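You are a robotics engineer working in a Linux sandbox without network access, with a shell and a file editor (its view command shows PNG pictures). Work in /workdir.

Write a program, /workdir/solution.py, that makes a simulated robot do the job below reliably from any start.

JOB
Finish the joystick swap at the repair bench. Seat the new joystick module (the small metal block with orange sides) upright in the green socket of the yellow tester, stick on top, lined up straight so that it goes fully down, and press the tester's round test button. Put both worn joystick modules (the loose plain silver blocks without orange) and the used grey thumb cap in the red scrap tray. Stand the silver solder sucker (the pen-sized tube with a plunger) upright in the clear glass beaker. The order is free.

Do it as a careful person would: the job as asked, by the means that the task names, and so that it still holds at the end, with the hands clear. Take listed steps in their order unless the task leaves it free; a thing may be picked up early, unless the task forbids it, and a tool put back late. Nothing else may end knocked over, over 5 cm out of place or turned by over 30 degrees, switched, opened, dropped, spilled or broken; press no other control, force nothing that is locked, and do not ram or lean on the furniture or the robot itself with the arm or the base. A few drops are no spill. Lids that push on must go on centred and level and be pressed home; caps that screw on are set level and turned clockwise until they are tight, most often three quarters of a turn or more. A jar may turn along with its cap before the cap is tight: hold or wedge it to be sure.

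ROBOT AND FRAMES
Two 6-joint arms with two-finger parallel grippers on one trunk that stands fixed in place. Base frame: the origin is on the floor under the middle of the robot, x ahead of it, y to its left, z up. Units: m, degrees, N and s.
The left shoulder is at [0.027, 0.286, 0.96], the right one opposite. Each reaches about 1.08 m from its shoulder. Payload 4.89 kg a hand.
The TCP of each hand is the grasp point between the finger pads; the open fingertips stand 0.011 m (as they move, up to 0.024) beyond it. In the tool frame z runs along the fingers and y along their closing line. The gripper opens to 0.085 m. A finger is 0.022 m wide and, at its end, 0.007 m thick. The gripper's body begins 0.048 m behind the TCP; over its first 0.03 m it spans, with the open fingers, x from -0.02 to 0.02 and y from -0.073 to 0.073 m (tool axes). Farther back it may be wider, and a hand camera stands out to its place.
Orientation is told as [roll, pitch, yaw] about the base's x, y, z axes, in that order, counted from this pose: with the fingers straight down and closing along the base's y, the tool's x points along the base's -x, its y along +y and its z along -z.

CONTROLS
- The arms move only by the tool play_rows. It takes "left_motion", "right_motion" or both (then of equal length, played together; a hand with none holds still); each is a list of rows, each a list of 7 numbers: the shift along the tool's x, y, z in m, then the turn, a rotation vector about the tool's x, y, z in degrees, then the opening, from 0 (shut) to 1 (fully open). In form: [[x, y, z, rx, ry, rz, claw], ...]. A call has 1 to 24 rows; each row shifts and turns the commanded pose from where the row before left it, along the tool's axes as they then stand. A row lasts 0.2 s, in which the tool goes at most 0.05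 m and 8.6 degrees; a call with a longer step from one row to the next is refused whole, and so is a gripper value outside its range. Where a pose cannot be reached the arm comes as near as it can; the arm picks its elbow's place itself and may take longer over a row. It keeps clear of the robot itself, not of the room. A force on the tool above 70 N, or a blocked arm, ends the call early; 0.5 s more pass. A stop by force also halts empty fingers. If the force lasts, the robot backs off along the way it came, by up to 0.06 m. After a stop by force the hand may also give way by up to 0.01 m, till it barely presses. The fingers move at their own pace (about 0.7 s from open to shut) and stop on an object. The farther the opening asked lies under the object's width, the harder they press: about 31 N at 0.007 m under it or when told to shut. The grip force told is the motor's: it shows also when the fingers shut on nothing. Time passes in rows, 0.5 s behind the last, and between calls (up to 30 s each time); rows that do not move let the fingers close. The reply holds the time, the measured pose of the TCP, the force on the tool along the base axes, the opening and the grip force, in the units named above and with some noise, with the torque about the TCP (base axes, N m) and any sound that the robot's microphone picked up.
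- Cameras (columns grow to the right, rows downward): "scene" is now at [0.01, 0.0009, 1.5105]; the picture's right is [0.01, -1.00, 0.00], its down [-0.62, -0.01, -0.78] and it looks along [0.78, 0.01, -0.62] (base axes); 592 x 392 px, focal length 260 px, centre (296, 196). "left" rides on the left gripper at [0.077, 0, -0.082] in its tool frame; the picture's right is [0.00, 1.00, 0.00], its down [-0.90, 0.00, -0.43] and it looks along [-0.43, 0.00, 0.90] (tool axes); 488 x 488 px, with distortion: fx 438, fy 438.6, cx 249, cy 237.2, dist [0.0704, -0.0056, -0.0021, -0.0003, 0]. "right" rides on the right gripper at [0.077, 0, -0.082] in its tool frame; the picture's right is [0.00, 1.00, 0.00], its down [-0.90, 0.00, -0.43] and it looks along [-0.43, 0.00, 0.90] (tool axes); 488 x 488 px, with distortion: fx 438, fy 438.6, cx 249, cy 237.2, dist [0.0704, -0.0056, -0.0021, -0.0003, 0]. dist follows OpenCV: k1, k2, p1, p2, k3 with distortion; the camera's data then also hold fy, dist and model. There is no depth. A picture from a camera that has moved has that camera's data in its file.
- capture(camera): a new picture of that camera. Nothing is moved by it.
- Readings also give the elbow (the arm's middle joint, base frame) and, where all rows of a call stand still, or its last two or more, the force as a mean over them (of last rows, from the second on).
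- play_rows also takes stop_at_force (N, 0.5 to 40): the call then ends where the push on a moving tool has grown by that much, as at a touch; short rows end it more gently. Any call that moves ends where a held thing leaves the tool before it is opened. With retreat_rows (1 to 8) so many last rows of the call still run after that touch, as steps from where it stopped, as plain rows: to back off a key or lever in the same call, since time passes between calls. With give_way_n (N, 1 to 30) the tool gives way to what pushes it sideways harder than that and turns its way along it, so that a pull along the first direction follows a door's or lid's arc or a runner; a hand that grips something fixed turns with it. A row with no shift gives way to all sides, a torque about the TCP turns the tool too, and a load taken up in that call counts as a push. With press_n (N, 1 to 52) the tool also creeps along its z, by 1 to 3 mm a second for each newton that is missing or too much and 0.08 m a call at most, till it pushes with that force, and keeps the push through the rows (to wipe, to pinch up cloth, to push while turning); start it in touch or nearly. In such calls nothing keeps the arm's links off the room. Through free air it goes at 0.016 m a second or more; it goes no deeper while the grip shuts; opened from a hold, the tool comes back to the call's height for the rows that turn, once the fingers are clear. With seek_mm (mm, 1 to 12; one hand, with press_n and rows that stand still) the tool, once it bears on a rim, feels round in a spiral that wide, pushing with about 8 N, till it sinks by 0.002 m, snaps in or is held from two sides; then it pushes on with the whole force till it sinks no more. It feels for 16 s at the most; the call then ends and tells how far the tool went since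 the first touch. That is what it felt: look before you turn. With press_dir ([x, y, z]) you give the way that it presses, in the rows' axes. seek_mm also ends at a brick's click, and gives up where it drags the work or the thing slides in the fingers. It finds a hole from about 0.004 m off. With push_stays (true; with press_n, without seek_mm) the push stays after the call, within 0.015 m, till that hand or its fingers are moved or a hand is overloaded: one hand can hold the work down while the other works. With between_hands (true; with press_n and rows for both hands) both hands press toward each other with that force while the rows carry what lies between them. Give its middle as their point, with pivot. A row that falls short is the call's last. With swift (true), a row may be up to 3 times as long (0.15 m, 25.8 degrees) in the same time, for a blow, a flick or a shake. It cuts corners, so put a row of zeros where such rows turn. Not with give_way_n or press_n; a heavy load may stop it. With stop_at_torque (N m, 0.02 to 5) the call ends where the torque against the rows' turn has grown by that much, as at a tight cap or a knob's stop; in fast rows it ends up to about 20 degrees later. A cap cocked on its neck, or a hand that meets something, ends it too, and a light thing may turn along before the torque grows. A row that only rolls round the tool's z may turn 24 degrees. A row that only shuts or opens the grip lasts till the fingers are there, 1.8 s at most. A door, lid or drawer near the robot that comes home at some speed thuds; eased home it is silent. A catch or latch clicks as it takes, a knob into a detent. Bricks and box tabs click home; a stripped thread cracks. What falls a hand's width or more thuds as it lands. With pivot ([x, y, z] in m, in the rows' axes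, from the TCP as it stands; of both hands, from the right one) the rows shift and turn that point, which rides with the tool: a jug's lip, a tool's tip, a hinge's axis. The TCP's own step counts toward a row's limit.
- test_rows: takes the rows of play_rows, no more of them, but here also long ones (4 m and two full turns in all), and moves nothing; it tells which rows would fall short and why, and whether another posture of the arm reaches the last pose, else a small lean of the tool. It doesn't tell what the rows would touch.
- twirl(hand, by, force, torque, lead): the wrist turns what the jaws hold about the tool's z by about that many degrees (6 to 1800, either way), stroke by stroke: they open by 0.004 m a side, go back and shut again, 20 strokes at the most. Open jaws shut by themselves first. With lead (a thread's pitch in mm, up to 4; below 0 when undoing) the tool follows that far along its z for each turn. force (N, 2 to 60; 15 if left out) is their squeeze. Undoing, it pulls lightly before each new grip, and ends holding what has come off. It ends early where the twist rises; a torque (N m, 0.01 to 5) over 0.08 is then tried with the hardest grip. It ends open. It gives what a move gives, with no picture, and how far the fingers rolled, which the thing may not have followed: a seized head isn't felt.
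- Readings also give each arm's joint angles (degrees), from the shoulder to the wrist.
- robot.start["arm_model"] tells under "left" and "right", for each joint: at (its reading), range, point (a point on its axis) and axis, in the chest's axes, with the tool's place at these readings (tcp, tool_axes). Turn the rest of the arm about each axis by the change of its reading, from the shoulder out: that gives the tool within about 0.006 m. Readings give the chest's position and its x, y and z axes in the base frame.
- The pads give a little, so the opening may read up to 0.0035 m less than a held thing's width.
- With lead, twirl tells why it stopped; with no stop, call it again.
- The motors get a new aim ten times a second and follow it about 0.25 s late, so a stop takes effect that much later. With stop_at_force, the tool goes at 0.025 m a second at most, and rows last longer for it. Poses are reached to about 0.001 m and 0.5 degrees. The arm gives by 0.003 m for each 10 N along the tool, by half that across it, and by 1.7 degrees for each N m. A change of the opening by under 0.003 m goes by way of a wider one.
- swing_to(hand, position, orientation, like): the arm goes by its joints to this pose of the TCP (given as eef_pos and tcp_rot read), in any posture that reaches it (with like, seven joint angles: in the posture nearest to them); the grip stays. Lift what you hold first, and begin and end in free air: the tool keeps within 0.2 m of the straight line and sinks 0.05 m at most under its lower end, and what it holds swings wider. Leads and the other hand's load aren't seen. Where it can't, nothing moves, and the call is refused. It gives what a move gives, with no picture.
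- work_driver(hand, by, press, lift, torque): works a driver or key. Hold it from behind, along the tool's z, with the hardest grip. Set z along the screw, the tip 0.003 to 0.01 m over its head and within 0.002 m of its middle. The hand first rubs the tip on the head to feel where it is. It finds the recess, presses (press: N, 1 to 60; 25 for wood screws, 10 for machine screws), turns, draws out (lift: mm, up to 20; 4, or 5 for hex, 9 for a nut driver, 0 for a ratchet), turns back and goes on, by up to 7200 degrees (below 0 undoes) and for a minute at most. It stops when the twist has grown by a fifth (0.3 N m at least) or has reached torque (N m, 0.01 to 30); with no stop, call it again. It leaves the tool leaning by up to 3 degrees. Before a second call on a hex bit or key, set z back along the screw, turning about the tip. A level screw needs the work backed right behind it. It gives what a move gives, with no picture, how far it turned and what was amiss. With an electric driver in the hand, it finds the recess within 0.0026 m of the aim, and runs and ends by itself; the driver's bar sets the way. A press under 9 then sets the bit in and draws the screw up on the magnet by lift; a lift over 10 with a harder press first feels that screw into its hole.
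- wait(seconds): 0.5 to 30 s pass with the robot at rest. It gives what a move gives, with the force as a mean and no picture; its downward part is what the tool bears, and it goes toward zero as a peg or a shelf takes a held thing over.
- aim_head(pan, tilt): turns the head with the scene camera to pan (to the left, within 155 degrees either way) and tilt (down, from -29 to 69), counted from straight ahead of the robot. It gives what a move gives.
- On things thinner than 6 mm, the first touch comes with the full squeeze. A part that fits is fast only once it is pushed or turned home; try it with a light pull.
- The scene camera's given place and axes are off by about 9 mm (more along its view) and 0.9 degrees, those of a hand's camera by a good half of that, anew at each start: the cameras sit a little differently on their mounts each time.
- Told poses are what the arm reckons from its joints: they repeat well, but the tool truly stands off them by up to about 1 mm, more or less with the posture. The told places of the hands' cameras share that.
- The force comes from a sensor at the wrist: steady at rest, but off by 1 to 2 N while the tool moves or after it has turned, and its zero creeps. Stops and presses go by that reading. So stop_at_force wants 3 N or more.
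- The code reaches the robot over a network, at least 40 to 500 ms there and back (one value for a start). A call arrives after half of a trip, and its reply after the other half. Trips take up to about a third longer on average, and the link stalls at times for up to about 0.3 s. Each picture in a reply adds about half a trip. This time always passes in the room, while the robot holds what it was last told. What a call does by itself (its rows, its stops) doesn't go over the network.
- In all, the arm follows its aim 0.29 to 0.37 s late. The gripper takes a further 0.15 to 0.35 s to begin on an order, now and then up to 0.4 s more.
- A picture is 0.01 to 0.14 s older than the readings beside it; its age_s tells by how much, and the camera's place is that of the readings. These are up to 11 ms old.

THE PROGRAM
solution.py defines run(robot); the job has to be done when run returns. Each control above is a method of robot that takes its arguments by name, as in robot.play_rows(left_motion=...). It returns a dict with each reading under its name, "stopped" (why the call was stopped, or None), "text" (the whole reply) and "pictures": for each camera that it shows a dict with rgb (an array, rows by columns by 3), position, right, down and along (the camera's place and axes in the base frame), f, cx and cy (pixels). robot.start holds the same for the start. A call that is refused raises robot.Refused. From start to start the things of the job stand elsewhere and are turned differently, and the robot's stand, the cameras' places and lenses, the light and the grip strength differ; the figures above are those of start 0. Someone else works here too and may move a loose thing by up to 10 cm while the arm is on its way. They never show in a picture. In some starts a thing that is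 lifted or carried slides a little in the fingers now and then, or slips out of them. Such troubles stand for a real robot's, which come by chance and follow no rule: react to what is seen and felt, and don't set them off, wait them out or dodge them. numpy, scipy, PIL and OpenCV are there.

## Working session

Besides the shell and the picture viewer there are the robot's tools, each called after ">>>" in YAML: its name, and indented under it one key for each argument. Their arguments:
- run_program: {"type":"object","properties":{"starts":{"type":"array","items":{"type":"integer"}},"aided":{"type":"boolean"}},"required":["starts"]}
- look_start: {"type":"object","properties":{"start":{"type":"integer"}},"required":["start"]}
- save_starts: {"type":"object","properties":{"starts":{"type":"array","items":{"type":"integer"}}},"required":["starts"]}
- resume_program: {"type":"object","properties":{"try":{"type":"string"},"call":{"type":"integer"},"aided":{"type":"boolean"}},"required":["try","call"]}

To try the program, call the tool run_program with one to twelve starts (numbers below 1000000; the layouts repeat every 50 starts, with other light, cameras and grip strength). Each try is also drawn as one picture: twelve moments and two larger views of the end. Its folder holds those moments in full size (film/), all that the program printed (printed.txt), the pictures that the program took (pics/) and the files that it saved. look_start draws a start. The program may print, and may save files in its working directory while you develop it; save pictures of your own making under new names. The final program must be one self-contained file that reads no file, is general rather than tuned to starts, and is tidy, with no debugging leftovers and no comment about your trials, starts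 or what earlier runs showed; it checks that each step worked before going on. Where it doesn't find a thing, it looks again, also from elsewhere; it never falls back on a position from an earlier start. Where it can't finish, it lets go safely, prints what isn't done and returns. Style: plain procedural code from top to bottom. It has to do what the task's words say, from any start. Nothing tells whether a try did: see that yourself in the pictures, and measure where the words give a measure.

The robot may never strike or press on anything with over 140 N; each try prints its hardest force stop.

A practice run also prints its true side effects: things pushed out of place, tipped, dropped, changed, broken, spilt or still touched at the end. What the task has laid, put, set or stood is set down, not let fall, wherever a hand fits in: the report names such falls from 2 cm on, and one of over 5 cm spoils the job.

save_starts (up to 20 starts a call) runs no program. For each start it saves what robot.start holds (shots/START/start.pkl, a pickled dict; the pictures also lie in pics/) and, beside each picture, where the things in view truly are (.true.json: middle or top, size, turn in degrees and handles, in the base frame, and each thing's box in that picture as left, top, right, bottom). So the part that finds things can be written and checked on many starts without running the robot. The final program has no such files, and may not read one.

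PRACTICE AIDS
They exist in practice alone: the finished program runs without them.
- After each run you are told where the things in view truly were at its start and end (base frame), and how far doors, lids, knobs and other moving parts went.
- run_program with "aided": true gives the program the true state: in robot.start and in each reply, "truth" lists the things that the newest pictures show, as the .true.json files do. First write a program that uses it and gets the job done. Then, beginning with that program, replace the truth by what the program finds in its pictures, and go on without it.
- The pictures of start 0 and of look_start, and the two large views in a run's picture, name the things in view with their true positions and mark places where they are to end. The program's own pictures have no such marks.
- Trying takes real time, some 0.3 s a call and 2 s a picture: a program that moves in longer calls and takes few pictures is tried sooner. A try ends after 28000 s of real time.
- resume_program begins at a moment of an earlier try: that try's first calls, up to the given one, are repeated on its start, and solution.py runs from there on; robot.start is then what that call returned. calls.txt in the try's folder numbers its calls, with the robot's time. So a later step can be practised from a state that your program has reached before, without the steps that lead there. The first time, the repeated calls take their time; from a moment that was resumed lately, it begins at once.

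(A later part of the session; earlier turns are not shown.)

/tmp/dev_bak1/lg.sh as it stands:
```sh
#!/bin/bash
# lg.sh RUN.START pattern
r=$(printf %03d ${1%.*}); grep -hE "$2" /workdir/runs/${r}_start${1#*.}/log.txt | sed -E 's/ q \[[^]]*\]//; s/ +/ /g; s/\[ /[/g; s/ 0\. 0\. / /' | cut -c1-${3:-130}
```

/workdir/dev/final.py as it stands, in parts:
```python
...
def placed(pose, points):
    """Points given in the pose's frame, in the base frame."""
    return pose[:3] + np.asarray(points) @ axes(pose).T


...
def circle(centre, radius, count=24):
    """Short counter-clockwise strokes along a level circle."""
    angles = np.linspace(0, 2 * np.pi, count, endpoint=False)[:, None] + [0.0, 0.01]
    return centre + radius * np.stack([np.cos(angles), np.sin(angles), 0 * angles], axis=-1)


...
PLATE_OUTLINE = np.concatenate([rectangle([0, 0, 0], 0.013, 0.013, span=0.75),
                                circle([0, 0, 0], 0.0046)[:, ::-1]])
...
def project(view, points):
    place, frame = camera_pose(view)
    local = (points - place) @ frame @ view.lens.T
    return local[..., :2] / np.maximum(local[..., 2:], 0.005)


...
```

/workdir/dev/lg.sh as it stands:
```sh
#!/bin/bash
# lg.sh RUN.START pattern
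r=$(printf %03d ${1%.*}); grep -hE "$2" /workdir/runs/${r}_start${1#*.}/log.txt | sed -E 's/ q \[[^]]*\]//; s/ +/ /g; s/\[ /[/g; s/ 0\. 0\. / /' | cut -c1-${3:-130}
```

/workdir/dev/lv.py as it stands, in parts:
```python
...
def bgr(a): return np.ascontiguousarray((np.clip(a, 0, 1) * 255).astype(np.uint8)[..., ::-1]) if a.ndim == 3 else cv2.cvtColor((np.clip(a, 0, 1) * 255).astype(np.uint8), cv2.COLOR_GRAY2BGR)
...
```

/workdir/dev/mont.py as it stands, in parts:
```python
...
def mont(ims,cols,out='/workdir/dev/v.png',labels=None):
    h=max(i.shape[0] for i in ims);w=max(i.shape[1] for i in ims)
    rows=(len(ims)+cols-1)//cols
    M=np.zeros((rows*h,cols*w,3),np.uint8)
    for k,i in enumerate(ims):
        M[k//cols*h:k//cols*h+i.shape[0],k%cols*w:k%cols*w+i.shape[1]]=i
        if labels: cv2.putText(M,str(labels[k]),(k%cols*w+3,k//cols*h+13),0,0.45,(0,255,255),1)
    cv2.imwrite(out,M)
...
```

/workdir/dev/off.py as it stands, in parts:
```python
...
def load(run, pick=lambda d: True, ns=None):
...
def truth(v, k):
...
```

>>> run_program:
  starts: [15,16,22,23,24,25,26,27,28,29,30,31]
  aided: true

```text
start 15: the program ran to its end; ended at 345 s after 188 calls; force stops 0; side effects: none; picture: runs/016_start15/film.png
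truly, at the start (base frame, m): new joystick module middle [0.656, -0.003, 0.861], turned 60.0 degrees; tester socket top [0.47, 0.208, 0.878], turned -90.0 degrees; drift tester test button middle [0.448, 0.148, 0.88], slid to -0.0 (shut 0.0, open 0.002); worn joystick module middle [0.812, -0.099, 0.866], turned -114.0 degrees; scrap tray top [0.509, -0.168, 0.852], turned -1.0 degrees; worn joystick module middle [0.618, -0.032, 0.857], turned -90.0 degrees; used thumb cap middle [0.522, 0.073, 0.859], turned 165.0 degrees; solder sucker middle [0.758, -0.133, 0.865], turned -82.0 degrees; water beaker middle [0.415, -0.011, 0.897], turned 179.0 degrees; stick drift tester middle [0.47, 0.17, 0.867], turned -90.0 degrees; tweezers middle [0.641, 0.182, 0.853], turned -90.0 degrees; tweezers leg middle [0.646, 0.18, 0.853], turned to -0.0 degrees (shut 0.0, open 4.0); pry tool middle [0.666, 0.195, 0.852], turned -94.0 degrees; scrap tray middle [0.509, -0.168, 0.867], turned -1.0 degrees; controller chassis middle [0.783, 0.05, 0.928], turned -90.0 degrees; long jaw clamp screw middle [0.827, 0.138, 0.92], turned to 1.3 degrees (shut 0.0, open 720.0)
truly, at the end (base frame, m): new joystick module middle [0.47, 0.208, 0.889], turned -91.0 degrees; tester socket top [0.47, 0.208, 0.878], turned -90.0 degrees; worn joystick module middle [0.482, -0.166, 0.863], turned 179.0 degrees; scrap tray top [0.509, -0.168, 0.852], turned -1.0 degrees; worn joystick module middle [0.509, -0.168, 0.859], turned -91.0 degrees; used thumb cap middle [0.537, -0.17, 0.861], turned 88.0 degrees; solder sucker middle [0.405, -0.013, 0.922], turned -109.0 degrees; water beaker middle [0.415, -0.011, 0.897], turned 179.0 degrees; board brush middle [0.595, 0.65, 0.867], turned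 -10.0 degrees
truly, parts that move: drift tester test button slides from 0 (shut) to 2 (open) mm: -0 at the start, -0 to 1.4 on the way, -0 at the end; tweezers leg turns from 0 (shut) to 4 (open) degrees: -0 at the start, -0 to -0 on the way, -0 at the end; long jaw clamp screw turns from 0 (shut) to 720 (open) degrees: 1.3 at the start, 1.3 to 1.3 on the way, 1.3 at the end; holder cradle turns from 0 (shut) to 40 (open) degrees: -0 at the start, -0 to -0 on the way, -0 at the end; short holder jaw slides from 0 (shut) to 1 (open) mm: 0 at the start, 0 to 0 on the way, 0 at the end; short jaw clamp screw turns from 0 (shut) to 63 (open) degrees: 1.5 at the start, 1.5 to 1.5 on the way, 1.5 at the end; long holder jaw slides from 0 (shut) to 8 (open) mm: 0 at the start, 0 to 0 on the way, 0 at the end; solder sucker plunger slides from 0 (shut) to 36 (open) mm: -0 at the start, -0 to -0 on the way, -0 at the end
The job is done.

start 16: the program ran to its end; ended at 347 s after 187 calls; force stops 0; side effects: none; picture: runs/016_start16/film.png
truly, at the start (base frame, m): new joystick module middle [0.57, -0.074, 0.861], turned 125.0 degrees; tester socket top [0.52, 0.108, 0.878], turned -90.0 degrees; drift tester test button middle [0.498, 0.048, 0.88], slid to -0.0 (shut 0.0, open 0.002); worn joystick module middle [0.862, -0.199, 0.866], turned -114.0 degrees; scrap tray top [0.571, -0.228, 0.852], turned 26.0 degrees; worn joystick module middle [0.668, -0.132, 0.857], turned -90.0 degrees; used thumb cap middle [0.592, 0.009, 0.859], turned -177.0 degrees; solder sucker middle [0.808, -0.233, 0.865], turned -82.0 degrees; water beaker middle [0.383, -0.038, 0.897], turned 18.0 degrees; scrap tray middle [0.571, -0.228, 0.867],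 turned 26.0 degrees; stick drift tester middle [0.52, 0.07, 0.867], turned -90.0 degrees; solder sucker plunger middle [0.698, -0.249, 0.865], slid to -0.0 (shut 0.0, open 0.036); solder sucker release button middle [0.753, -0.241, 0.876], slid to -0.0 (shut 0.0, open 0.002); tweezers middle [0.691, 0.082, 0.853], turned -90.0 degrees; joystick carton middle [0.786, -0.187, 0.866], turned -92.0 degrees; tweezers leg middle [0.696, 0.08, 0.853], turned to -0.0 degrees (shut 0.0, open 4.0)
truly, at the end (base frame, m): new joystick module middle [0.521, 0.108, 0.889], turned -90.0 degrees; tester socket top [0.52, 0.108, 0.878], turned -90.0 degrees; drift tester test button middle [0.498, 0.048, 0.88], slid to -0.0 (shut 0.0, open 0.002); worn joystick module middle [0.596, -0.216, 0.863], turned -154.0 degrees; scrap tray top [0.571, -0.228, 0.852], turned 26.0 degrees; worn joystick module middle [0.572, -0.229, 0.859], turned -63.0 degrees; used thumb cap middle [0.548, -0.241, 0.861], turned -154.0 degrees; solder sucker middle [0.377, -0.037, 0.921], turned -99.0 degrees; water beaker middle [0.383, -0.038, 0.897], turned 18.0 degrees; board brush middle [0.645, 0.55, 0.867], turned -10.0 degrees
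truly, parts that move: drift tester test button slides from 0 (shut) to 2 (open) mm: -0 at the start, -0 to 1.4 on the way, -0 at the end; solder sucker plunger slides from 0 (shut) to 36 (open) mm: -0 at the start, -0 to -0 on the way, -0 at the end; solder sucker release button slides from 0 (shut) to 2 (open) mm: -0 at the start, -0 to -0 on the way, -0 at the end; tweezers leg turns from 0 (shut) to 4 (open) degrees: -0 at the start, -0 to -0 on the way, -0 at the end; long jaw clamp screw turns from 0 (shut) to 720 (open) degrees: 1.3 at the start, 1.3 to 1.3 on the way, 1.3 at the end; holder cradle turns from 0 (shut) to 40 (open) degrees: -0 at the start, -0 to -0 on the way, -0 at the end; short jaw clamp screw turns from 0 (shut) to 63 (open) degrees: 1.5 at the start, 1.5 to 1.5 on the way, 1.5 at the end; tilt lock knob turns from 0 (shut) to 180 (open) degrees: 0 at the start, 0 to 0 on the way, 0 at the end
The job is done.

start 22: the program ran to its end; ended at 404 s after 208 calls; force stops 0; side effects: none; picture: runs/016_start22/film.png
truly, at the start (base frame, m): new joystick module middle [0.623, -0.06, 0.861], turned 164.0 degrees; tester socket top [0.52, 0.158, 0.878], turned -90.0 degrees; drift tester test button middle [0.498, 0.098, 0.88], slid to -0.0 (shut 0.0, open 0.002); worn joystick module middle [0.862, -0.149, 0.866], turned -114.0 degrees; scrap tray top [0.627, -0.217, 0.852], turned -158.0 degrees; worn joystick module middle [0.668, -0.082, 0.857], turned -90.0 degrees; used thumb cap middle [0.58, -0.049, 0.859], turned -12.0 degrees; solder sucker middle [0.808, -0.183, 0.865], turned -82.0 degrees; water beaker middle [0.413, 0.018, 0.897], turned -110.0 degrees; stick drift tester middle [0.52, 0.12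, 0.867], turned -90.0 degrees; tweezers middle [0.691, 0.132, 0.853], turned -90.0 degrees; tweezers leg middle [0.696, 0.13, 0.853], turned to -0.0 degrees (shut 0.0, open 4.0); scrap tray middle [0.627, -0.217, 0.867], turned -158.0 degrees; pry tool middle [0.716, 0.145, 0.852], turned -94.0 degrees
truly, at the end (base frame, m): new joystick module middle [0.52, 0.158, 0.889], turned -90.0 degrees; tester socket top [0.52, 0.158, 0.878], turned -90.0 degrees; drift tester test button middle [0.498, 0.098, 0.88], slid to -0.0 (shut 0.0, open 0.002); worn joystick module middle [0.654, -0.207, 0.863], turned -157.0 degrees; scrap tray top [0.627, -0.217, 0.852], turned -158.0 degrees; worn joystick module middle [0.627, -0.219, 0.859], turned -67.0 degrees; used thumb cap middle [0.602, -0.227, 0.861], turned -83.0 degrees; solder sucker middle [0.405, 0.017, 0.921], turned -96.0 degrees; water beaker middle [0.413, 0.018, 0.897], turned -110.0 degrees; board brush middle [0.645, 0.6, 0.867], turned -10.0 degrees
truly, parts that move: drift tester test button slides from 0 (shut) to 2 (open) mm: -0 at the start, -0 to 1.3 on the way, -0 at the end; tweezers leg turns from 0 (shut) to 4 (open) degrees: -0 at the start, -0 to -0 on the way, -0 at the end; long holder jaw slides from 0 (shut) to 8 (open) mm: 0 at the start, 0 to 0 on the way, 0 at the end; long jaw clamp screw turns from 0 (shut) to 720 (open) degrees: 1.3 at the start, 1.3 to 1.3 on the way, 1.3 at the end; solder sucker plunger slides from 0 (shut) to 36 (open) mm: -0 at the start, -0 to -0 on the way, -0 at the end; holder cradle turns from 0 (shut) to 40 (open) degrees: -0 at the start, -0 to -0 on the way, -0 at the end; solder sucker release button slides from 0 (shut) to 2 (open) mm: -0 at the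 start, -0 to -0 on the way, -0 at the end; forceps arm turns from 0 (shut) to 32 (open) degrees: 0 at the start, 0 to 0 on the way, -0 at the end
Trouble: the fingers did not get hold of the thumb cap
Trouble: nothing new lies in the tray
The job is done.

start 23: the program crashed; ended at 100 s after 54 calls; force stops 0; side effects: none; picture: runs/016_start23/film.png
truly, at the start (base frame, m): new joystick module middle [0.521, 0.287, 0.861], turned -90.0 degrees; tester socket top [0.47, 0.208, 0.878], turned -90.0 degrees; drift tester test button middle [0.448, 0.148, 0.88], slid to -0.0 (shut 0.0, open 0.002); worn joystick module middle [0.812, -0.099, 0.866], turned -114.0 degrees; scrap tray top [0.436, -0.012, 0.852], turned 87.0 degrees; worn joystick module middle [0.618, -0.032, 0.857], turned -90.0 degrees; used thumb cap middle [0.394, 0.26, 0.859], turned 115.0 degrees; solder sucker middle [0.758, -0.133, 0.865], turned -82.0 degrees; water beaker middle [0.341, 0.117, 0.897], turned -67.0 degrees; scrap tray middle [0.436, -0.012, 0.867], turned 87.0 degrees; stick drift tester middle [0.47, 0.17, 0.867], turned -90.0 degrees; tweezers middle [0.641, 0.182, 0.853], turned -90.0 degrees; tweezers leg middle [0.646, 0.18, 0.853], turned to -0.0 degrees (shut 0.0, open 4.0); pry tool middle [0.666, 0.195, 0.852], turned -94.0 degrees; solder sucker plunger middle [0.648, -0.149, 0.865], slid to -0.0 (shut 0.0, open 0.036); solder sucker release button middle [0.703, -0.141, 0.876], slid to -0.0 (shut 0.0, open 0.002)
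truly, at the end (base frame, m): new joystick module middle [0.521, 0.287, 0.861], turned -90.0 degrees; tester socket top [0.47, 0.208, 0.878], turned -90.0 degrees; drift tester test button middle [0.448, 0.148, 0.88], slid to -0.0 (shut 0.0, open 0.002); scrap tray top [0.436, -0.012, 0.852], turned 87.0 degrees; worn joystick module middle [0.618, -0.032, 0.857], turned -90.0 degrees; used thumb cap middle [0.394, 0.26, 0.859], turned 115.0 degrees; solder sucker middle [0.758, -0.133, 0.865], turned -82.0 degrees; water beaker middle [0.341, 0.117, 0.897], turned -67.0 degrees; stick drift tester middle [0.47, 0.17, 0.867], turned -90.0 degrees; tweezers middle [0.641, 0.182, 0.853], turned -90.0 degrees; tweezers leg middle [0.646, 0.18, 0.853], turned to -0.0 degrees (shut 0.0, open 4.0); pry tool middle [0.666, 0.195, 0.852], turned -94.0 degrees; screw tray middle [0.774, 0.302, 0.854], turned -90.0 degrees; flux tin lid middle [0.788, 0.375, 0.867], turned -90.0 degrees; flux tin middle [0.788, 0.375, 0.859], turned -90.0 degrees; brass wool tip cleaner middle [0.838, 0.312, 0.87], turned -90.0 degrees
truly, parts that move: drift tester test button slides from 0 (shut) to 2 (open) mm: -0 at the start, -0 to -0 on the way, -0 at the end; tweezers leg turns from 0 (shut) to 4 (open) degrees: -0 at the start, -0 to -0 on the way, -0 at the end; solder sucker plunger slides from 0 (shut) to 36 (open) mm: -0 at the start, -0 to -0 on the way, -0 at the end; solder sucker release button slides from 0 (shut) to 2 (open) mm: -0 at the start, -0 to -0 on the way, -0 at the end; long holder jaw slides from 0 (shut) to 8 (open) mm: 0 at the start, 0 to 0 on the way, 0 at the end; long jaw clamp screw turns from 0 (shut) to 720 (open) degrees: 1.3 at the start, 1.3 to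 1.3 on the way, 1.3 at the end; holder cradle turns from 0 (shut) to 40 (open) degrees: -0 at the start, -0 to -0 on the way, -0 at the end; short holder jaw slides from 0 (shut) to 1 (open) mm: 0 at the start, 0 to 0 on the way, 0 at the end
Traceback (most recent call last):
  File "solution.py", line 1077, in run
    try: _run(spy)
         ~~~~^^^^^
  File "solution.py", line 1007, in run
    if not achieve(bench, seat_module, check=check_socket):
           ~~~~~~~^^^^^^^^^^^^^^^^^^^^^^^^^^^^^^^^^^^^^^^^
  File "solution.py", line 994, in achieve
    went_well = attempt(bench, step, *details)
  File "solution.py", line 1062, in traced
    r = g(*a, **k)
  File "solution.py", line 984, in attempt
    action(bench, *arguments)
    ~~~~~~^^^^^^^^^^^^^^^^^^^
  File "solution.py", line 833, in seat_module
    arm, module, points = pick_up_module(bench)
                          ~~~~~~~~~~~~~~^^^^^^^
  File "solution.py", line 811, in pick_up_module
    module, view = locate(bench, "new module")
                   ~~~~~~^^^^^^^^^^^^^^^^^^^^^
  File "solution.py", line 1062, in traced
    r = g(*a, **k)
  File "solution.py", line 686, in locate
    finds = finds_in(bench, name, view, place)
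  File "solution.py", line 1062, in traced
    r = g(*a, **k)
  File "solution.py", line 658, in finds_in
    for find in SPOTTERS[name](view, pose_at(at_height(place, bench.height)), 0.23):
                ~~~~~~~~~~~~~~^^^^^^^^^^^^^^^^^^^^^^^^^^^^^^^^^^^^^^^^^^^^^^^^^^^^^
  File "solution.py", line 488, in spot_blocks
    cv2.fillConvexPoly(ground, cv2.convexHull(pixels_of(cv2.blur(mat * 255, (9, 9)) > 200)), 0)
    ~~~~~~~~~~~~~~~~~~^^^^^^^^^^^^^^^^^^^^^^^^^^^^^^^^^^^^^^^^^^^^^^^^^^^^^^^^^^^^^^^^^^^^^^^^^
cv2.error: OpenCV(4.12.0) /io/opencv/modules/imgproc/src/drawing.cpp:2404: error: (-215:Assertion failed) points.checkVector(2, CV_32S) >= 0 in function 'fillConvexPoly'

start 24: the program ran to its end; ended at 388 s after 189 calls; force stops 0; side effects: none; picture: runs/016_start24/film.png
truly, at the start (base frame, m): new joystick module middle [0.679, 0.068, 0.861], turned -113.0 degrees; tester socket top [0.57, 0.108, 0.878], turned -90.0 degrees; drift tester test button middle [0.548, 0.048, 0.88], slid to -0.0 (shut 0.0, open 0.002); worn joystick module middle [0.912, -0.199, 0.866], turned -114.0 degrees; scrap tray top [0.655, -0.257, 0.852], turned -14.0 degrees; worn joystick module middle [0.718, -0.132, 0.857], turned -90.0 degrees; used thumb cap middle [0.495, 0.009, 0.859], turned -75.0 degrees; solder sucker middle [0.858, -0.233, 0.865], turned -82.0 degrees; water beaker middle [0.474, -0.223, 0.897], turned -86.0 degrees; scrap tray middle [0.655, -0.257, 0.867], turned -14.0 degrees; solder sucker plunger middle [0.748, -0.249, 0.865], slid to -0.0 (shut 0.0, open 0.036); stick drift tester middle [0.57, 0.07, 0.867], turned -90.0 degrees; solder sucker release button middle [0.803, -0.241, 0.876], slid to -0.0 (shut 0.0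, open 0.002); forceps arm middle [0.849, -0.281, 0.857], turned to 0.0 degrees (shut 0.0, open 32.0); ring forceps middle [0.861, -0.262, 0.857], turned -90.0 degrees; joystick carton middle [0.836, -0.187, 0.866], turned -92.0 degrees
truly, at the end (base frame, m): new joystick module middle [0.57, 0.108, 0.889], turned -89.0 degrees; tester socket top [0.57, 0.108, 0.878], turned -90.0 degrees; worn joystick module middle [0.63, -0.252, 0.863], turned 167.0 degrees; scrap tray top [0.655, -0.257, 0.852], turned -14.0 degrees; worn joystick module middle [0.656, -0.257, 0.859], turned -103.0 degrees; used thumb cap middle [0.681, -0.264, 0.861], turned -120.0 degrees; solder sucker middle [0.467, -0.223, 0.921], turned -129.0 degrees; water beaker middle [0.474, -0.224, 0.897], turned -86.0 degrees; solder sucker plunger middle [0.422, -0.194, 1.02], slid to -0.0 (shut 0.0, open 0.036); solder sucker release button middle [0.452, -0.215, 0.976], slid to -0.0 (shut 0.0, open 0.002)
truly, parts that move: drift tester test button slides from 0 (shut) to 2 (open) mm: -0 at the start, -0 to 1.3 on the way, -0 at the end; solder sucker plunger slides from 0 (shut) to 36 (open) mm: -0 at the start, -0 to -0 on the way, -0 at the end; solder sucker release button slides from 0 (shut) to 2 (open) mm: -0 at the start, -0 to -0 on the way, -0 at the end; forceps arm turns from 0 (shut) to 32 (open) degrees: 0 at the start, 0 to 0 on the way, -0 at the end; tweezers leg turns from 0 (shut) to 4 (open) degrees: -0 at the start, -0 to -0 on the way, -0 at the end; long jaw clamp screw turns from 0 (shut) to 720 (open) degrees: 1.3 at the start, 1.3 to 1.3 on the way, 1.3 at the end; holder cradle turns from 0 (shut) to 40 (open) degrees: -0 at the start, -0 to -0 on the way, -0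 at the end; tilt lock knob turns from 0 (shut) to 180 (open) degrees: 0 at the start, 0 to 0 on the way, 0 at the end
The job is done.

start 25: the program ran to its end; ended at 475 s after 204 calls; force stops 0; side effects: none; picture: runs/016_start25/film.png
truly, at the start (base frame, m): new joystick module middle [0.571, -0.042, 0.861], turned -1.0 degrees; tester socket top [0.47, 0.158, 0.878], turned -90.0 degrees; drift tester test button middle [0.448, 0.098, 0.88], slid to -0.0 (shut 0.0, open 0.002); worn joystick module middle [0.812, -0.149, 0.866], turned -114.0 degrees; scrap tray top [0.493, -0.167, 0.852], turned -12.0 degrees; worn joystick module middle [0.618, -0.082, 0.857], turned -90.0 degrees; used thumb cap middle [0.531, -0.006, 0.859], turned 93.0 degrees; solder sucker middle [0.758, -0.183, 0.865], turned -82.0 degrees; water beaker middle [0.361, -0.129, 0.897], turned -173.0 degrees; stick drift tester middle [0.47, 0.12, 0.867], turned -90.0 degrees; scrap tray middle [0.493, -0.167, 0.867], turned -12.0 degrees; solder sucker plunger middle [0.648, -0.199, 0.865], slid to -0.0 (shut 0.0, open 0.036); solder sucker release button middle [0.703, -0.191, 0.876], slid to -0.0 (shut 0.0, open 0.002)
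truly, at the end (base frame, m): new joystick module middle [0.47, 0.158, 0.889], turned -89.0 degrees; tester socket top [0.47, 0.158, 0.878], turned -90.0 degrees; drift tester test button middle [0.448, 0.098, 0.88], slid to -0.0 (shut 0.0, open 0.002); worn joystick module middle [0.466, -0.16, 0.863], turned 168.0 degrees; scrap tray top [0.493, -0.167, 0.852], turned -12.0 degrees; worn joystick module middle [0.495, -0.166, 0.859], turned -103.0 degrees; used thumb cap middle [0.519, -0.172, 0.861], turned 32.0 degrees; solder sucker middle [0.353, -0.125, 0.921], turned -98.0 degrees; water beaker middle [0.361, -0.129, 0.897], turned -173.0 degrees; board brush middle [0.595, 0.6, 0.867], turned -10.0 degrees
truly, parts that move: drift tester test button slides from 0 (shut) to 2 (open) mm: -0 at the start, -0 to 1.4 on the way, -0 at the end; solder sucker plunger slides from 0 (shut) to 36 (open) mm: -0 at the start, -0 to -0 on the way, -0 at the end; solder sucker release button slides from 0 (shut) to 2 (open) mm: -0 at the start, -0 to -0 on the way, -0 at the end; tweezers leg turns from 0 (shut) to 4 (open) degrees: -0 at the start, -0 to -0 on the way, -0 at the end; long jaw clamp screw turns from 0 (shut) to 720 (open) degrees: 1.3 at the start, 1.3 to 1.3 on the way, 1.3 at the end; holder cradle turns from 0 (shut) to 40 (open) degrees: -0 at the start, -0 to -0 on the way, -0 at the end; long holder jaw slides from 0 (shut) to 8 (open) mm: 0 at the start, 0 to 0 on the way, 0 at the end; forceps arm turns from 0 (shut) to 32 (open) degrees: 0 at the start, 0 to 0 on the way, -0 at the end
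Trouble: the fingers did not get hold of the thumb cap
Trouble: nothing new lies in the tray
The job is done.

start 26: the program ran to its end; ended at 779 s after 390 calls; force stops 0; side effects: none; picture: runs/016_start26/film.png
truly, at the start (base frame, m): new joystick module middle [0.555, 0.1, 0.861], turned 29.0 degrees; tester socket top [0.47, 0.108, 0.878], turned -90.0 degrees; drift tester test button middle [0.448, 0.048, 0.88], slid to -0.0 (shut 0.0, open 0.002); worn joystick module middle [0.812, -0.199, 0.866], turned -114.0 degrees; scrap tray top [0.528, -0.226, 0.852], turned 173.0 degrees; worn joystick module middle [0.618, -0.132, 0.857], turned -90.0 degrees; used thumb cap middle [0.382, -0.12, 0.859], turned -167.0 degrees; solder sucker middle [0.758, -0.233, 0.865], turned -82.0 degrees; water beaker middle [0.337, -0.262, 0.897], turned 80.0 degrees; scrap tray middle [0.528, -0.226, 0.867], turned 173.0 degrees; solder sucker plunger middle [0.648, -0.249, 0.865], slid to -0.0 (shut 0.0, open 0.036); solder sucker release button middle [0.703, -0.241, 0.876], slid to -0.0 (shut 0.0, open 0.002); stick drift tester middle [0.47, 0.07, 0.867], turned -90.0 degrees; joystick carton middle [0.736, -0.187, 0.866], turned -92.0 degrees; ring forceps middle [0.761, -0.262, 0.857], turned -90.0 degrees; forceps arm middle [0.749, -0.281, 0.857], turned to 0.0 degrees (shut 0.0, open 32.0)
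truly, at the end (base frame, m): new joystick module middle [0.556, 0.106, 0.861], turned 23.0 degrees; tester socket top [0.47, 0.108, 0.878], turned -90.0 degrees; drift tester test button middle [0.448, 0.048, 0.88], slid to -0.0 (shut 0.0, open 0.002); worn joystick module middle [0.503, -0.223, 0.863], turned 172.0 degrees; scrap tray top [0.528, -0.226, 0.852], turned 173.0 degrees; worn joystick module middle [0.528, -0.226, 0.859], turned -97.0 degrees; used thumb cap middle [0.555, -0.231, 0.861], turned 155.0 degrees; solder sucker middle [0.332, -0.253, 0.921], turned -117.0 degrees; water beaker middle [0.337, -0.262, 0.897], turned 80.0 degrees; solder sucker plunger middle [0.287, -0.225, 1.02], slid to -0.0 (shut 0.0, open 0.036); solder sucker release button middle [0.319, -0.244, 0.976], slid to -0.0 (shut 0.0, open 0.002)
truly, parts that move: drift tester test button slides from 0 (shut) to 2 (open) mm: -0 at the start, -0 to -0 on the way, -0 at the end; solder sucker plunger slides from 0 (shut) to 36 (open) mm: -0 at the start, -0 to -0 on the way, -0 at the end; solder sucker release button slides from 0 (shut) to 2 (open) mm: -0 at the start, -0 to -0 on the way, -0 at the end; forceps arm turns from 0 (shut) to 32 (open) degrees: 0 at the start, 0 to 0 on the way, 0 at the end; tweezers leg turns from 0 (shut) to 4 (open) degrees: -0 at the start, -0 to -0 on the way, -0 at the end; long jaw clamp screw turns from 0 (shut) to 720 (open) degrees: 1.3 at the start, 1.3 to 1.3 on the way, 1.3 at the end; long holder jaw slides from 0 (shut) to 8 (open) mm: 0 at the start, 0 to 0 on the way, 0 at the end; holder cradle turns from 0 (shut) to 40 (open) degrees: -0 at the start, -0 to -0 on the way, -0 at the end
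Trouble: the held module and the socket cannot be made out
Trouble: the module does not sit right in the socket
Trouble: the module does not go into the socket
Trouble: the module does not sit right in the socket
Trouble: the module does not go into the socket
Trouble: the module does not sit right in the socket
Trouble: the held module and the socket cannot be made out
Trouble: the module does not sit right in the socket
Trouble: the module does not go into the socket
Trouble: the module does not sit right in the socket
Not done: seating and testing the new module.

start 27: the program ran to its end; ended at 376 s after 181 calls; force stops 0; side effects: none; picture: runs/016_start27/film.png
truly, at the start (base frame, m): new joystick module middle [0.59, 0.177, 0.861], turned 113.0 degrees; tester socket top [0.52, 0.158, 0.878], turned -90.0 degrees; drift tester test button middle [0.498, 0.098, 0.88], slid to -0.0 (shut 0.0, open 0.002); worn joystick module middle [0.862, -0.149, 0.866], turned -114.0 degrees; scrap tray top [0.582, -0.062, 0.852], turned 4.0 degrees; worn joystick module middle [0.668, -0.082, 0.857], turned -90.0 degrees; used thumb cap middle [0.35, 0.083, 0.859], turned 106.0 degrees; solder sucker middle [0.808, -0.183, 0.865], turned -82.0 degrees; water beaker middle [0.425, -0.193, 0.897], turned 177.0 degrees; stick drift tester middle [0.52, 0.12, 0.867], turned -90.0 degrees; tweezers middle [0.691, 0.132, 0.853], turned -90.0 degrees; tweezers leg middle [0.696, 0.13, 0.853], turned to -0.0 degrees (shut 0.0, open 4.0); pry tool middle [0.716, 0.145, 0.852], turned -94.0 degrees; scrap tray middle [0.582, -0.062, 0.867], turned 4.0 degrees; solder sucker plunger middle [0.698, -0.199, 0.865], slid to -0.0 (shut 0.0, open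 0.036); controller chassis middle [0.833, 0.0, 0.928], turned -90.0 degrees
truly, at the end (base frame, m): new joystick module middle [0.52, 0.158, 0.889], turned -90.0 degrees; tester socket top [0.52, 0.158, 0.878], turned -90.0 degrees; drift tester test button middle [0.498, 0.098, 0.88], slid to -0.0 (shut 0.0, open 0.002); worn joystick module middle [0.61, -0.061, 0.863], turned -176.0 degrees; scrap tray top [0.582, -0.062, 0.852], turned 4.0 degrees; used thumb cap middle [0.555, -0.065, 0.861], turned 19.0 degrees; solder sucker middle [0.417, -0.189, 0.921], turned -110.0 degrees; water beaker middle [0.425, -0.193, 0.897], turned 177.0 degrees; solder sucker plunger middle [0.371, -0.16, 1.019], slid to -0.0 (shut 0.0, open 0.036); solder sucker release button middle [0.404, -0.177, 0.975], slid to -0.0 (shut 0.0, open 0.002); board brush middle [0.645, 0.6, 0.867], turned -10.0 degrees
truly, parts that move: drift tester test button slides from 0 (shut) to 2 (open) mm: -0 at the start, -0 to 1.3 on the way, -0 at the end; tweezers leg turns from 0 (shut) to 4 (open) degrees: -0 at the start, -0 to -0 on the way, -0 at the end; solder sucker plunger slides from 0 (shut) to 36 (open) mm: -0 at the start, -0 to -0 on the way, -0 at the end; long jaw clamp screw turns from 0 (shut) to 720 (open) degrees: 1.3 at the start, 1.3 to 1.3 on the way, 1.3 at the end; holder cradle turns from 0 (shut) to 40 (open) degrees: -0 at the start, -0 to -0 on the way, -0 at the end; long holder jaw slides from 0 (shut) to 8 (open) mm: 0 at the start, 0 to 0 on the way, 0 at the end; solder sucker release button slides from 0 (shut) to 2 (open) mm: -0 at the start, -0 to -0 on the way, -0 at the end; forceps arm turns from 0 (shut) to 32 (open) degrees: 0 at the start, 0 to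 0 on the way, 0 at the end
The job is done.

start 28: the program ran to its end; ended at 397 s after 208 calls; force stops 0; side effects: none; picture: runs/016_start28/film.png
truly, at the start (base frame, m): new joystick module middle [0.643, -0.086, 0.861], turned 61.0 degrees; tester socket top [0.57, 0.158, 0.878], turned -90.0 degrees; drift tester test button middle [0.548, 0.098, 0.88], slid to -0.0 (shut 0.0, open 0.002); worn joystick module middle [0.912, -0.149, 0.866], turned -114.0 degrees; scrap tray top [0.67, -0.217, 0.852], turned 90.0 degrees; worn joystick module middle [0.718, -0.082, 0.857], turned -90.0 degrees; used thumb cap middle [0.543, -0.011, 0.859], turned 75.0 degrees; solder sucker middle [0.858, -0.183, 0.865], turned -82.0 degrees; water beaker middle [0.483, -0.12, 0.897], turned 161.0 degrees; scrap tray middle [0.67, -0.217, 0.867], turned 90.0 degrees; solder sucker plunger middle [0.748, -0.199, 0.865], slid to -0.0 (shut 0.0, open 0.036); stick drift tester middle [0.57, 0.12, 0.867], turned -90.0 degrees; solder sucker release button middle [0.803, -0.191, 0.876], slid to -0.0 (shut 0.0, open 0.002)
truly, at the end (base frame, m): new joystick module middle [0.57, 0.158, 0.889], turned -90.0 degrees; tester socket top [0.57, 0.158, 0.878], turned -90.0 degrees; drift tester test button middle [0.548, 0.098, 0.88], slid to -0.0 (shut 0.0, open 0.002); worn joystick module middle [0.671, -0.19, 0.863], turned -90.0 degrees; scrap tray top [0.67, -0.217, 0.852], turned 90.0 degrees; worn joystick module middle [0.671, -0.218, 0.859], turned 0.0 degrees; used thumb cap middle [0.671, -0.244, 0.861], turned 178.0 degrees; solder sucker middle [0.473, -0.117, 0.921], turned -122.0 degrees; water beaker middle [0.483, -0.12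, 0.897], turned 161.0 degrees
truly, parts that move: drift tester test button slides from 0 (shut) to 2 (open) mm: -0 at the start, -0 to 1.4 on the way, -0 at the end; solder sucker plunger slides from 0 (shut) to 36 (open) mm: -0 at the start, -0 to -0 on the way, -0 at the end; solder sucker release button slides from 0 (shut) to 2 (open) mm: -0 at the start, -0 to -0 on the way, -0 at the end; tweezers leg turns from 0 (shut) to 4 (open) degrees: -0 at the start, -0 to -0 on the way, -0 at the end; long jaw clamp screw turns from 0 (shut) to 720 (open) degrees: 1.3 at the start, 1.3 to 1.3 on the way, 1.3 at the end; holder cradle turns from 0 (shut) to 40 (open) degrees: -0 at the start, -0 to -0 on the way, -0 at the end; forceps arm turns from 0 (shut) to 32 (open) degrees: 0 at the start, 0 to 0 on the way, 0 at the end; short jaw clamp screw turns from 0 (shut) to 63 (open) degrees: 1.5 at the start, 1.5 to 1.5 on the way, 1.5 at the end
Trouble: the fingers did not get hold of the thumb cap
Trouble: nothing new lies in the tray
The job is done.

start 29: the program ran to its end; ended at 379 s after 194 calls; force stops 0; side effects: none; picture: runs/016_start29/film.png
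truly, at the start (base frame, m): new joystick module middle [0.408, -0.014, 0.861], turned -88.0 degrees; tester socket top [0.52, 0.158, 0.878], turned -90.0 degrees; drift tester test button middle [0.498, 0.098, 0.88], slid to -0.0 (shut 0.0, open 0.002); worn joystick module middle [0.862, -0.149, 0.866], turned -114.0 degrees; scrap tray top [0.536, -0.171, 0.852], turned -143.0 degrees; worn joystick module middle [0.668, -0.082, 0.857], turned -90.0 degrees; used thumb cap middle [0.481, 0.015, 0.859], turned -96.0 degrees; solder sucker middle [0.808, -0.183, 0.865], turned -82.0 degrees; water beaker middle [0.382, -0.13, 0.897], turned -146.0 degrees; stick drift tester middle [0.52, 0.12, 0.867], turned -90.0 degrees; scrap tray middle [0.536, -0.171, 0.867], turned -143.0 degrees; tweezers middle [0.691, 0.132, 0.853], turned -90.0 degrees; tweezers leg middle [0.696, 0.13, 0.853], turned to -0.0 degrees (shut 0.0, open 4.0); solder sucker plunger middle [0.698, -0.199, 0.865], slid to -0.0 (shut 0.0, open 0.036); pry tool middle [0.716, 0.145, 0.852], turned -94.0 degrees
truly, at the end (base frame, m): new joystick module middle [0.52, 0.158, 0.889], turned -90.0 degrees; tester socket top [0.52, 0.158, 0.878], turned -90.0 degrees; drift tester test button middle [0.498, 0.098, 0.88], slid to -0.0 (shut 0.0, open 0.002); worn joystick module middle [0.558, -0.154, 0.863], turned -142.0 degrees; scrap tray top [0.536, -0.171, 0.852], turned -143.0 degrees; worn joystick module middle [0.537, -0.171, 0.859], turned -53.0 degrees; used thumb cap middle [0.516, -0.187, 0.861], turned -105.0 degrees; solder sucker middle [0.374, -0.127, 0.921], turned -95.0 degrees; water beaker middle [0.382, -0.13, 0.897], turned -146.0 degrees; board brush middle [0.645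, 0.6, 0.867], turned -10.0 degrees
truly, parts that move: drift tester test button slides from 0 (shut) to 2 (open) mm: -0 at the start, -0 to 1.4 on the way, -0 at the end; tweezers leg turns from 0 (shut) to 4 (open) degrees: -0 at the start, -0 to -0 on the way, -0 at the end; solder sucker plunger slides from 0 (shut) to 36 (open) mm: -0 at the start, -0 to -0 on the way, -0 at the end; long holder jaw slides from 0 (shut) to 8 (open) mm: 0 at the start, 0 to 0 on the way, 0 at the end; long jaw clamp screw turns from 0 (shut) to 720 (open) degrees: 1.3 at the start, 1.3 to 1.3 on the way, 1.3 at the end; holder cradle turns from 0 (shut) to 40 (open) degrees: -0 at the start, -0 to -0 on the way, -0 at the end; forceps arm turns from 0 (shut) to 32 (open) degrees: 0 at the start, 0 to 0 on the way, 0 at the end; short jaw clamp screw turns from 0 (shut) to 63 (open) degrees: 1.5 at the start, 1.5 to 1.5 on the way, 1.5 at the end
The job is done.

start 30: the program ran to its end; ended at 406 s after 189 calls; force stops 0; side effects: none; picture: runs/016_start30/film.png
truly, at the start (base frame, m): new joystick module middle [0.706, -0.001, 0.861], turned -134.0 degrees; tester socket top [0.52, 0.158, 0.878], turned -90.0 degrees; drift tester test button middle [0.498, 0.098, 0.88], slid to -0.0 (shut 0.0, open 0.002); worn joystick module middle [0.862, -0.149, 0.866], turned -114.0 degrees; scrap tray top [0.536, -0.076, 0.852], turned -64.0 degrees; worn joystick module middle [0.668, -0.082, 0.857], turned -90.0 degrees; used thumb cap middle [0.36, 0.122, 0.859], turned 41.0 degrees; solder sucker middle [0.808, -0.183, 0.865], turned -82.0 degrees; water beaker middle [0.402, -0.116, 0.897], turned 147.0 degrees; stick drift tester middle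 [0.52, 0.12, 0.867], turned -90.0 degrees; solder sucker plunger middle [0.698, -0.199, 0.865], slid to -0.0 (shut 0.0, open 0.036); solder sucker release button middle [0.753, -0.191, 0.876], slid to -0.0 (shut 0.0, open 0.002); scrap tray middle [0.536, -0.076, 0.867], turned -64.0 degrees; forceps arm middle [0.799, -0.231, 0.857], turned to 0.0 degrees (shut 0.0, open 32.0); ring forceps middle [0.811, -0.212, 0.857], turned -90.0 degrees
truly, at the end (base frame, m): new joystick module middle [0.52, 0.158, 0.889], turned -90.0 degrees; tester socket top [0.52, 0.158, 0.878], turned -90.0 degrees; drift tester test button middle [0.498, 0.098, 0.88], slid to -0.0 (shut 0.0, open 0.002); worn joystick module middle [0.525, -0.052, 0.863], turned 117.0 degrees; scrap tray top [0.536, -0.076, 0.852], turned -64.0 degrees; worn joystick module middle [0.537, -0.076, 0.859], turned -153.0 degrees; used thumb cap middle [0.549, -0.101, 0.861], turned -23.0 degrees; solder sucker middle [0.395, -0.112, 0.922], turned -108.0 degrees; water beaker middle [0.403, -0.116, 0.897], turned 147.0 degrees; board brush middle [0.645, 0.6, 0.867], turned -10.0 degrees
truly, parts that move: drift tester test button slides from 0 (shut) to 2 (open) mm: -0 at the start, -0 to 1.3 on the way, -0 at the end; solder sucker plunger slides from 0 (shut) to 36 (open) mm: -0 at the start, -0 to -0 on the way, -0 at the end; solder sucker release button slides from 0 (shut) to 2 (open) mm: -0 at the start, -0 to -0 on the way, -0 at the end; forceps arm turns from 0 (shut) to 32 (open) degrees: 0 at the start, 0 to 0 on the way, 0 at the end; tweezers leg turns from 0 (shut) to 4 (open) degrees: -0 at the start, -0 to -0 on the way, -0 at the end; holder cradle turns from 0 (shut) to 40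 (open) degrees: -0 at the start, -0 to -0 on the way, -0 at the end; long jaw clamp screw turns from 0 (shut) to 720 (open) degrees: 1.3 at the start, 1.3 to 1.3 on the way, 1.3 at the end; long holder jaw slides from 0 (shut) to 8 (open) mm: 0 at the start, 0 to 0 on the way, 0 at the end
The job is done.

start 31: the program ran to its end; ended at 398 s after 183 calls; force stops 0; side effects: none; picture: runs/016_start31/film.png
truly, at the start (base frame, m): new joystick module middle [0.452, -0.129, 0.861], turned -10.0 degrees; tester socket top [0.47, 0.158, 0.878], turned -90.0 degrees; drift tester test button middle [0.448, 0.098, 0.88], slid to -0.0 (shut 0.0, open 0.002); worn joystick module middle [0.812, -0.149, 0.866], turned -114.0 degrees; scrap tray top [0.576, -0.21, 0.852], turned 117.0 degrees; worn joystick module middle [0.618, -0.082, 0.857], turned -90.0 degrees; used thumb cap middle [0.489, -0.012, 0.859], turned 175.0 degrees; solder sucker middle [0.758, -0.183, 0.865], turned -82.0 degrees; water beaker middle [0.332, -0.099, 0.897], turned 156.0 degrees; stick drift tester middle [0.47, 0.12, 0.867], turned -90.0 degrees; scrap tray middle [0.576, -0.21, 0.867], turned 117.0 degrees; tweezers middle [0.641, 0.132, 0.853], turned -90.0 degrees; tweezers leg middle [0.646, 0.13, 0.853], turned to -0.0 degrees (shut 0.0, open 4.0); solder sucker plunger middle [0.648, -0.199, 0.865], slid to -0.0 (shut 0.0, open 0.036); pry tool middle [0.666, 0.145, 0.852], turned -94.0 degrees; solder sucker release button middle [0.703, -0.191, 0.876], slid to -0.0 (shut 0.0, open 0.002)
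truly, at the end (base frame, m): new joystick module middle [0.471, 0.158, 0.889], turned -90.0 degrees; tester socket top [0.47, 0.158, 0.878], turned -90.0 degrees; worn joystick module middle [0.564, -0.188, 0.863], turned 117.0 degrees; scrap tray top [0.576, -0.21, 0.852], turned 117.0 degrees; worn joystick module middle [0.576, -0.212, 0.859], turned -152.0 degrees; used thumb cap middle [0.589, -0.236, 0.861], turned 81.0 degrees; solder sucker middle [0.323, -0.097, 0.922], turned -100.0 degrees; water beaker middle [0.332, -0.099, 0.897], turned 156.0 degrees; board brush middle [0.595, 0.6, 0.867], turned -10.0 degrees
truly, parts that move: drift tester test button slides from 0 (shut) to 2 (open) mm: -0 at the start, -0 to 1.3 on the way, -0 at the end; tweezers leg turns from 0 (shut) to 4 (open) degrees: -0 at the start, -0 to -0 on the way, -0 at the end; solder sucker plunger slides from 0 (shut) to 36 (open) mm: -0 at the start, -0 to -0 on the way, -0 at the end; solder sucker release button slides from 0 (shut) to 2 (open) mm: -0 at the start, -0 to -0 on the way, -0 at the end; long jaw clamp screw turns from 0 (shut) to 720 (open) degrees: 1.3 at the start, 1.3 to 1.3 on the way, 1.3 at the end; holder cradle turns from 0 (shut) to 40 (open) degrees: -0 at the start, -0 to -0 on the way, -0 at the end; long holder jaw slides from 0 (shut) to 8 (open) mm: 0 at the start, 0 to 0 on the way, 0 at the end; forceps arm turns from 0 (shut) to 32 (open) degrees: 0 at the start, 0 to 0 on the way, 0 at the end
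The job is done.
```

```bash
cd /workdir/dev; ./lg.sh 16.26 'TRUTH new|fit_plate|Trouble|> calibrate|locate new' 110 | head -16; cat > t9.py <<'E'
from off import *
ims=[]
V=list(load('16.26',lambda d:d['stack'][0] in('seat_module','pick_up_module')))
for v in V[:6]:
    m=truth(v,'module')[0]; im=cv2.resize(bgr(v.image[...,:3]),None,fx=3,fy=3,interpolation=cv2.INTER_CUBIC)
    for q in project(v,placed(m,PLATE_OUTLINE)[::2,0]): cv2.circle(im,tuple(int(3*x+1) for x in q),1,(0,255,0),1)
    c=(project(v,m[:3])*3).astype(int); ims.append(im[c[1]-170:c[1]+170,c[0]-170:c[0]+170])
mont(ims,3)
E
python3 t9.py; for s in 22 25 28; do ./lg.sh 16.$s 'TRUTH used' | head -2; done
```

```text
TRUTH new joystick module [0.555 0.1 0.861] 29.0 0
> calibrate -> None (array([2.5386, -3.1151, -3.9941, -0.5886, 4.179 , 12.9484]), array([0.4708, 0.0704, 0.880
> calibrate -> None (array([-1.8737, 0.1451, -1.0383, 1.2261, -0.8968, 9.5249]), array([0.4694, 0.069 , 0.8783
> locate new module -> ([0.557 0.101 0.864 27.3333] .) 
> fit_plate -> ([0.5579 0.1009 0.864 27.8711] 0.7344) 
TRUTH new joystick module [0.471 0.111 0.9 ] -91.0 1 inhand [-0.0023 -0.0011 -0.022 ]
> fit_plate -> ([0.4706 0.1085 0.903 -90.9289] 0.6875) 
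> fit_plate -> ([0.4689 0.1069 0.9032 -90.9289] 0.6719) 
> fit_plate -> ([0.4711 0.1067 0.9031 -90.9289] 0.6875) 
> fit_plate -> ([0.4703 0.107 0.9031 -90.9289] 0.6406) 
> fit_plate -> ([0.4703 0.1068 0.9032 -90.9289] 0.6094) 
Trouble: the held module and the socket cannot be made out
TRUTH new joystick module [0.555 0.102 0.861] 28.0 0
> fit_plate -> ([0.4728 0.1045 0.8923 272.0667] 0.2031) 
Trouble: the module does not sit right in the socket
> locate new module -> ([0.5573 0.1018 0.864 28.0046] .) 
TRUTH used thumb cap [0.58 -0.049 0.859] -12.0 0
TRUTH used thumb cap [0.589 -0.132 0.859] -15.0 0
TRUTH used thumb cap [0.531 -0.006 0.859] 93.0 0
TRUTH used thumb cap [0.619 0.002 0.859] 90.0 0
TRUTH used thumb cap [0.543 -0.011 0.859] 75.0 0
TRUTH used thumb cap [0.617 -0.069 0.859] 73.0 0
```

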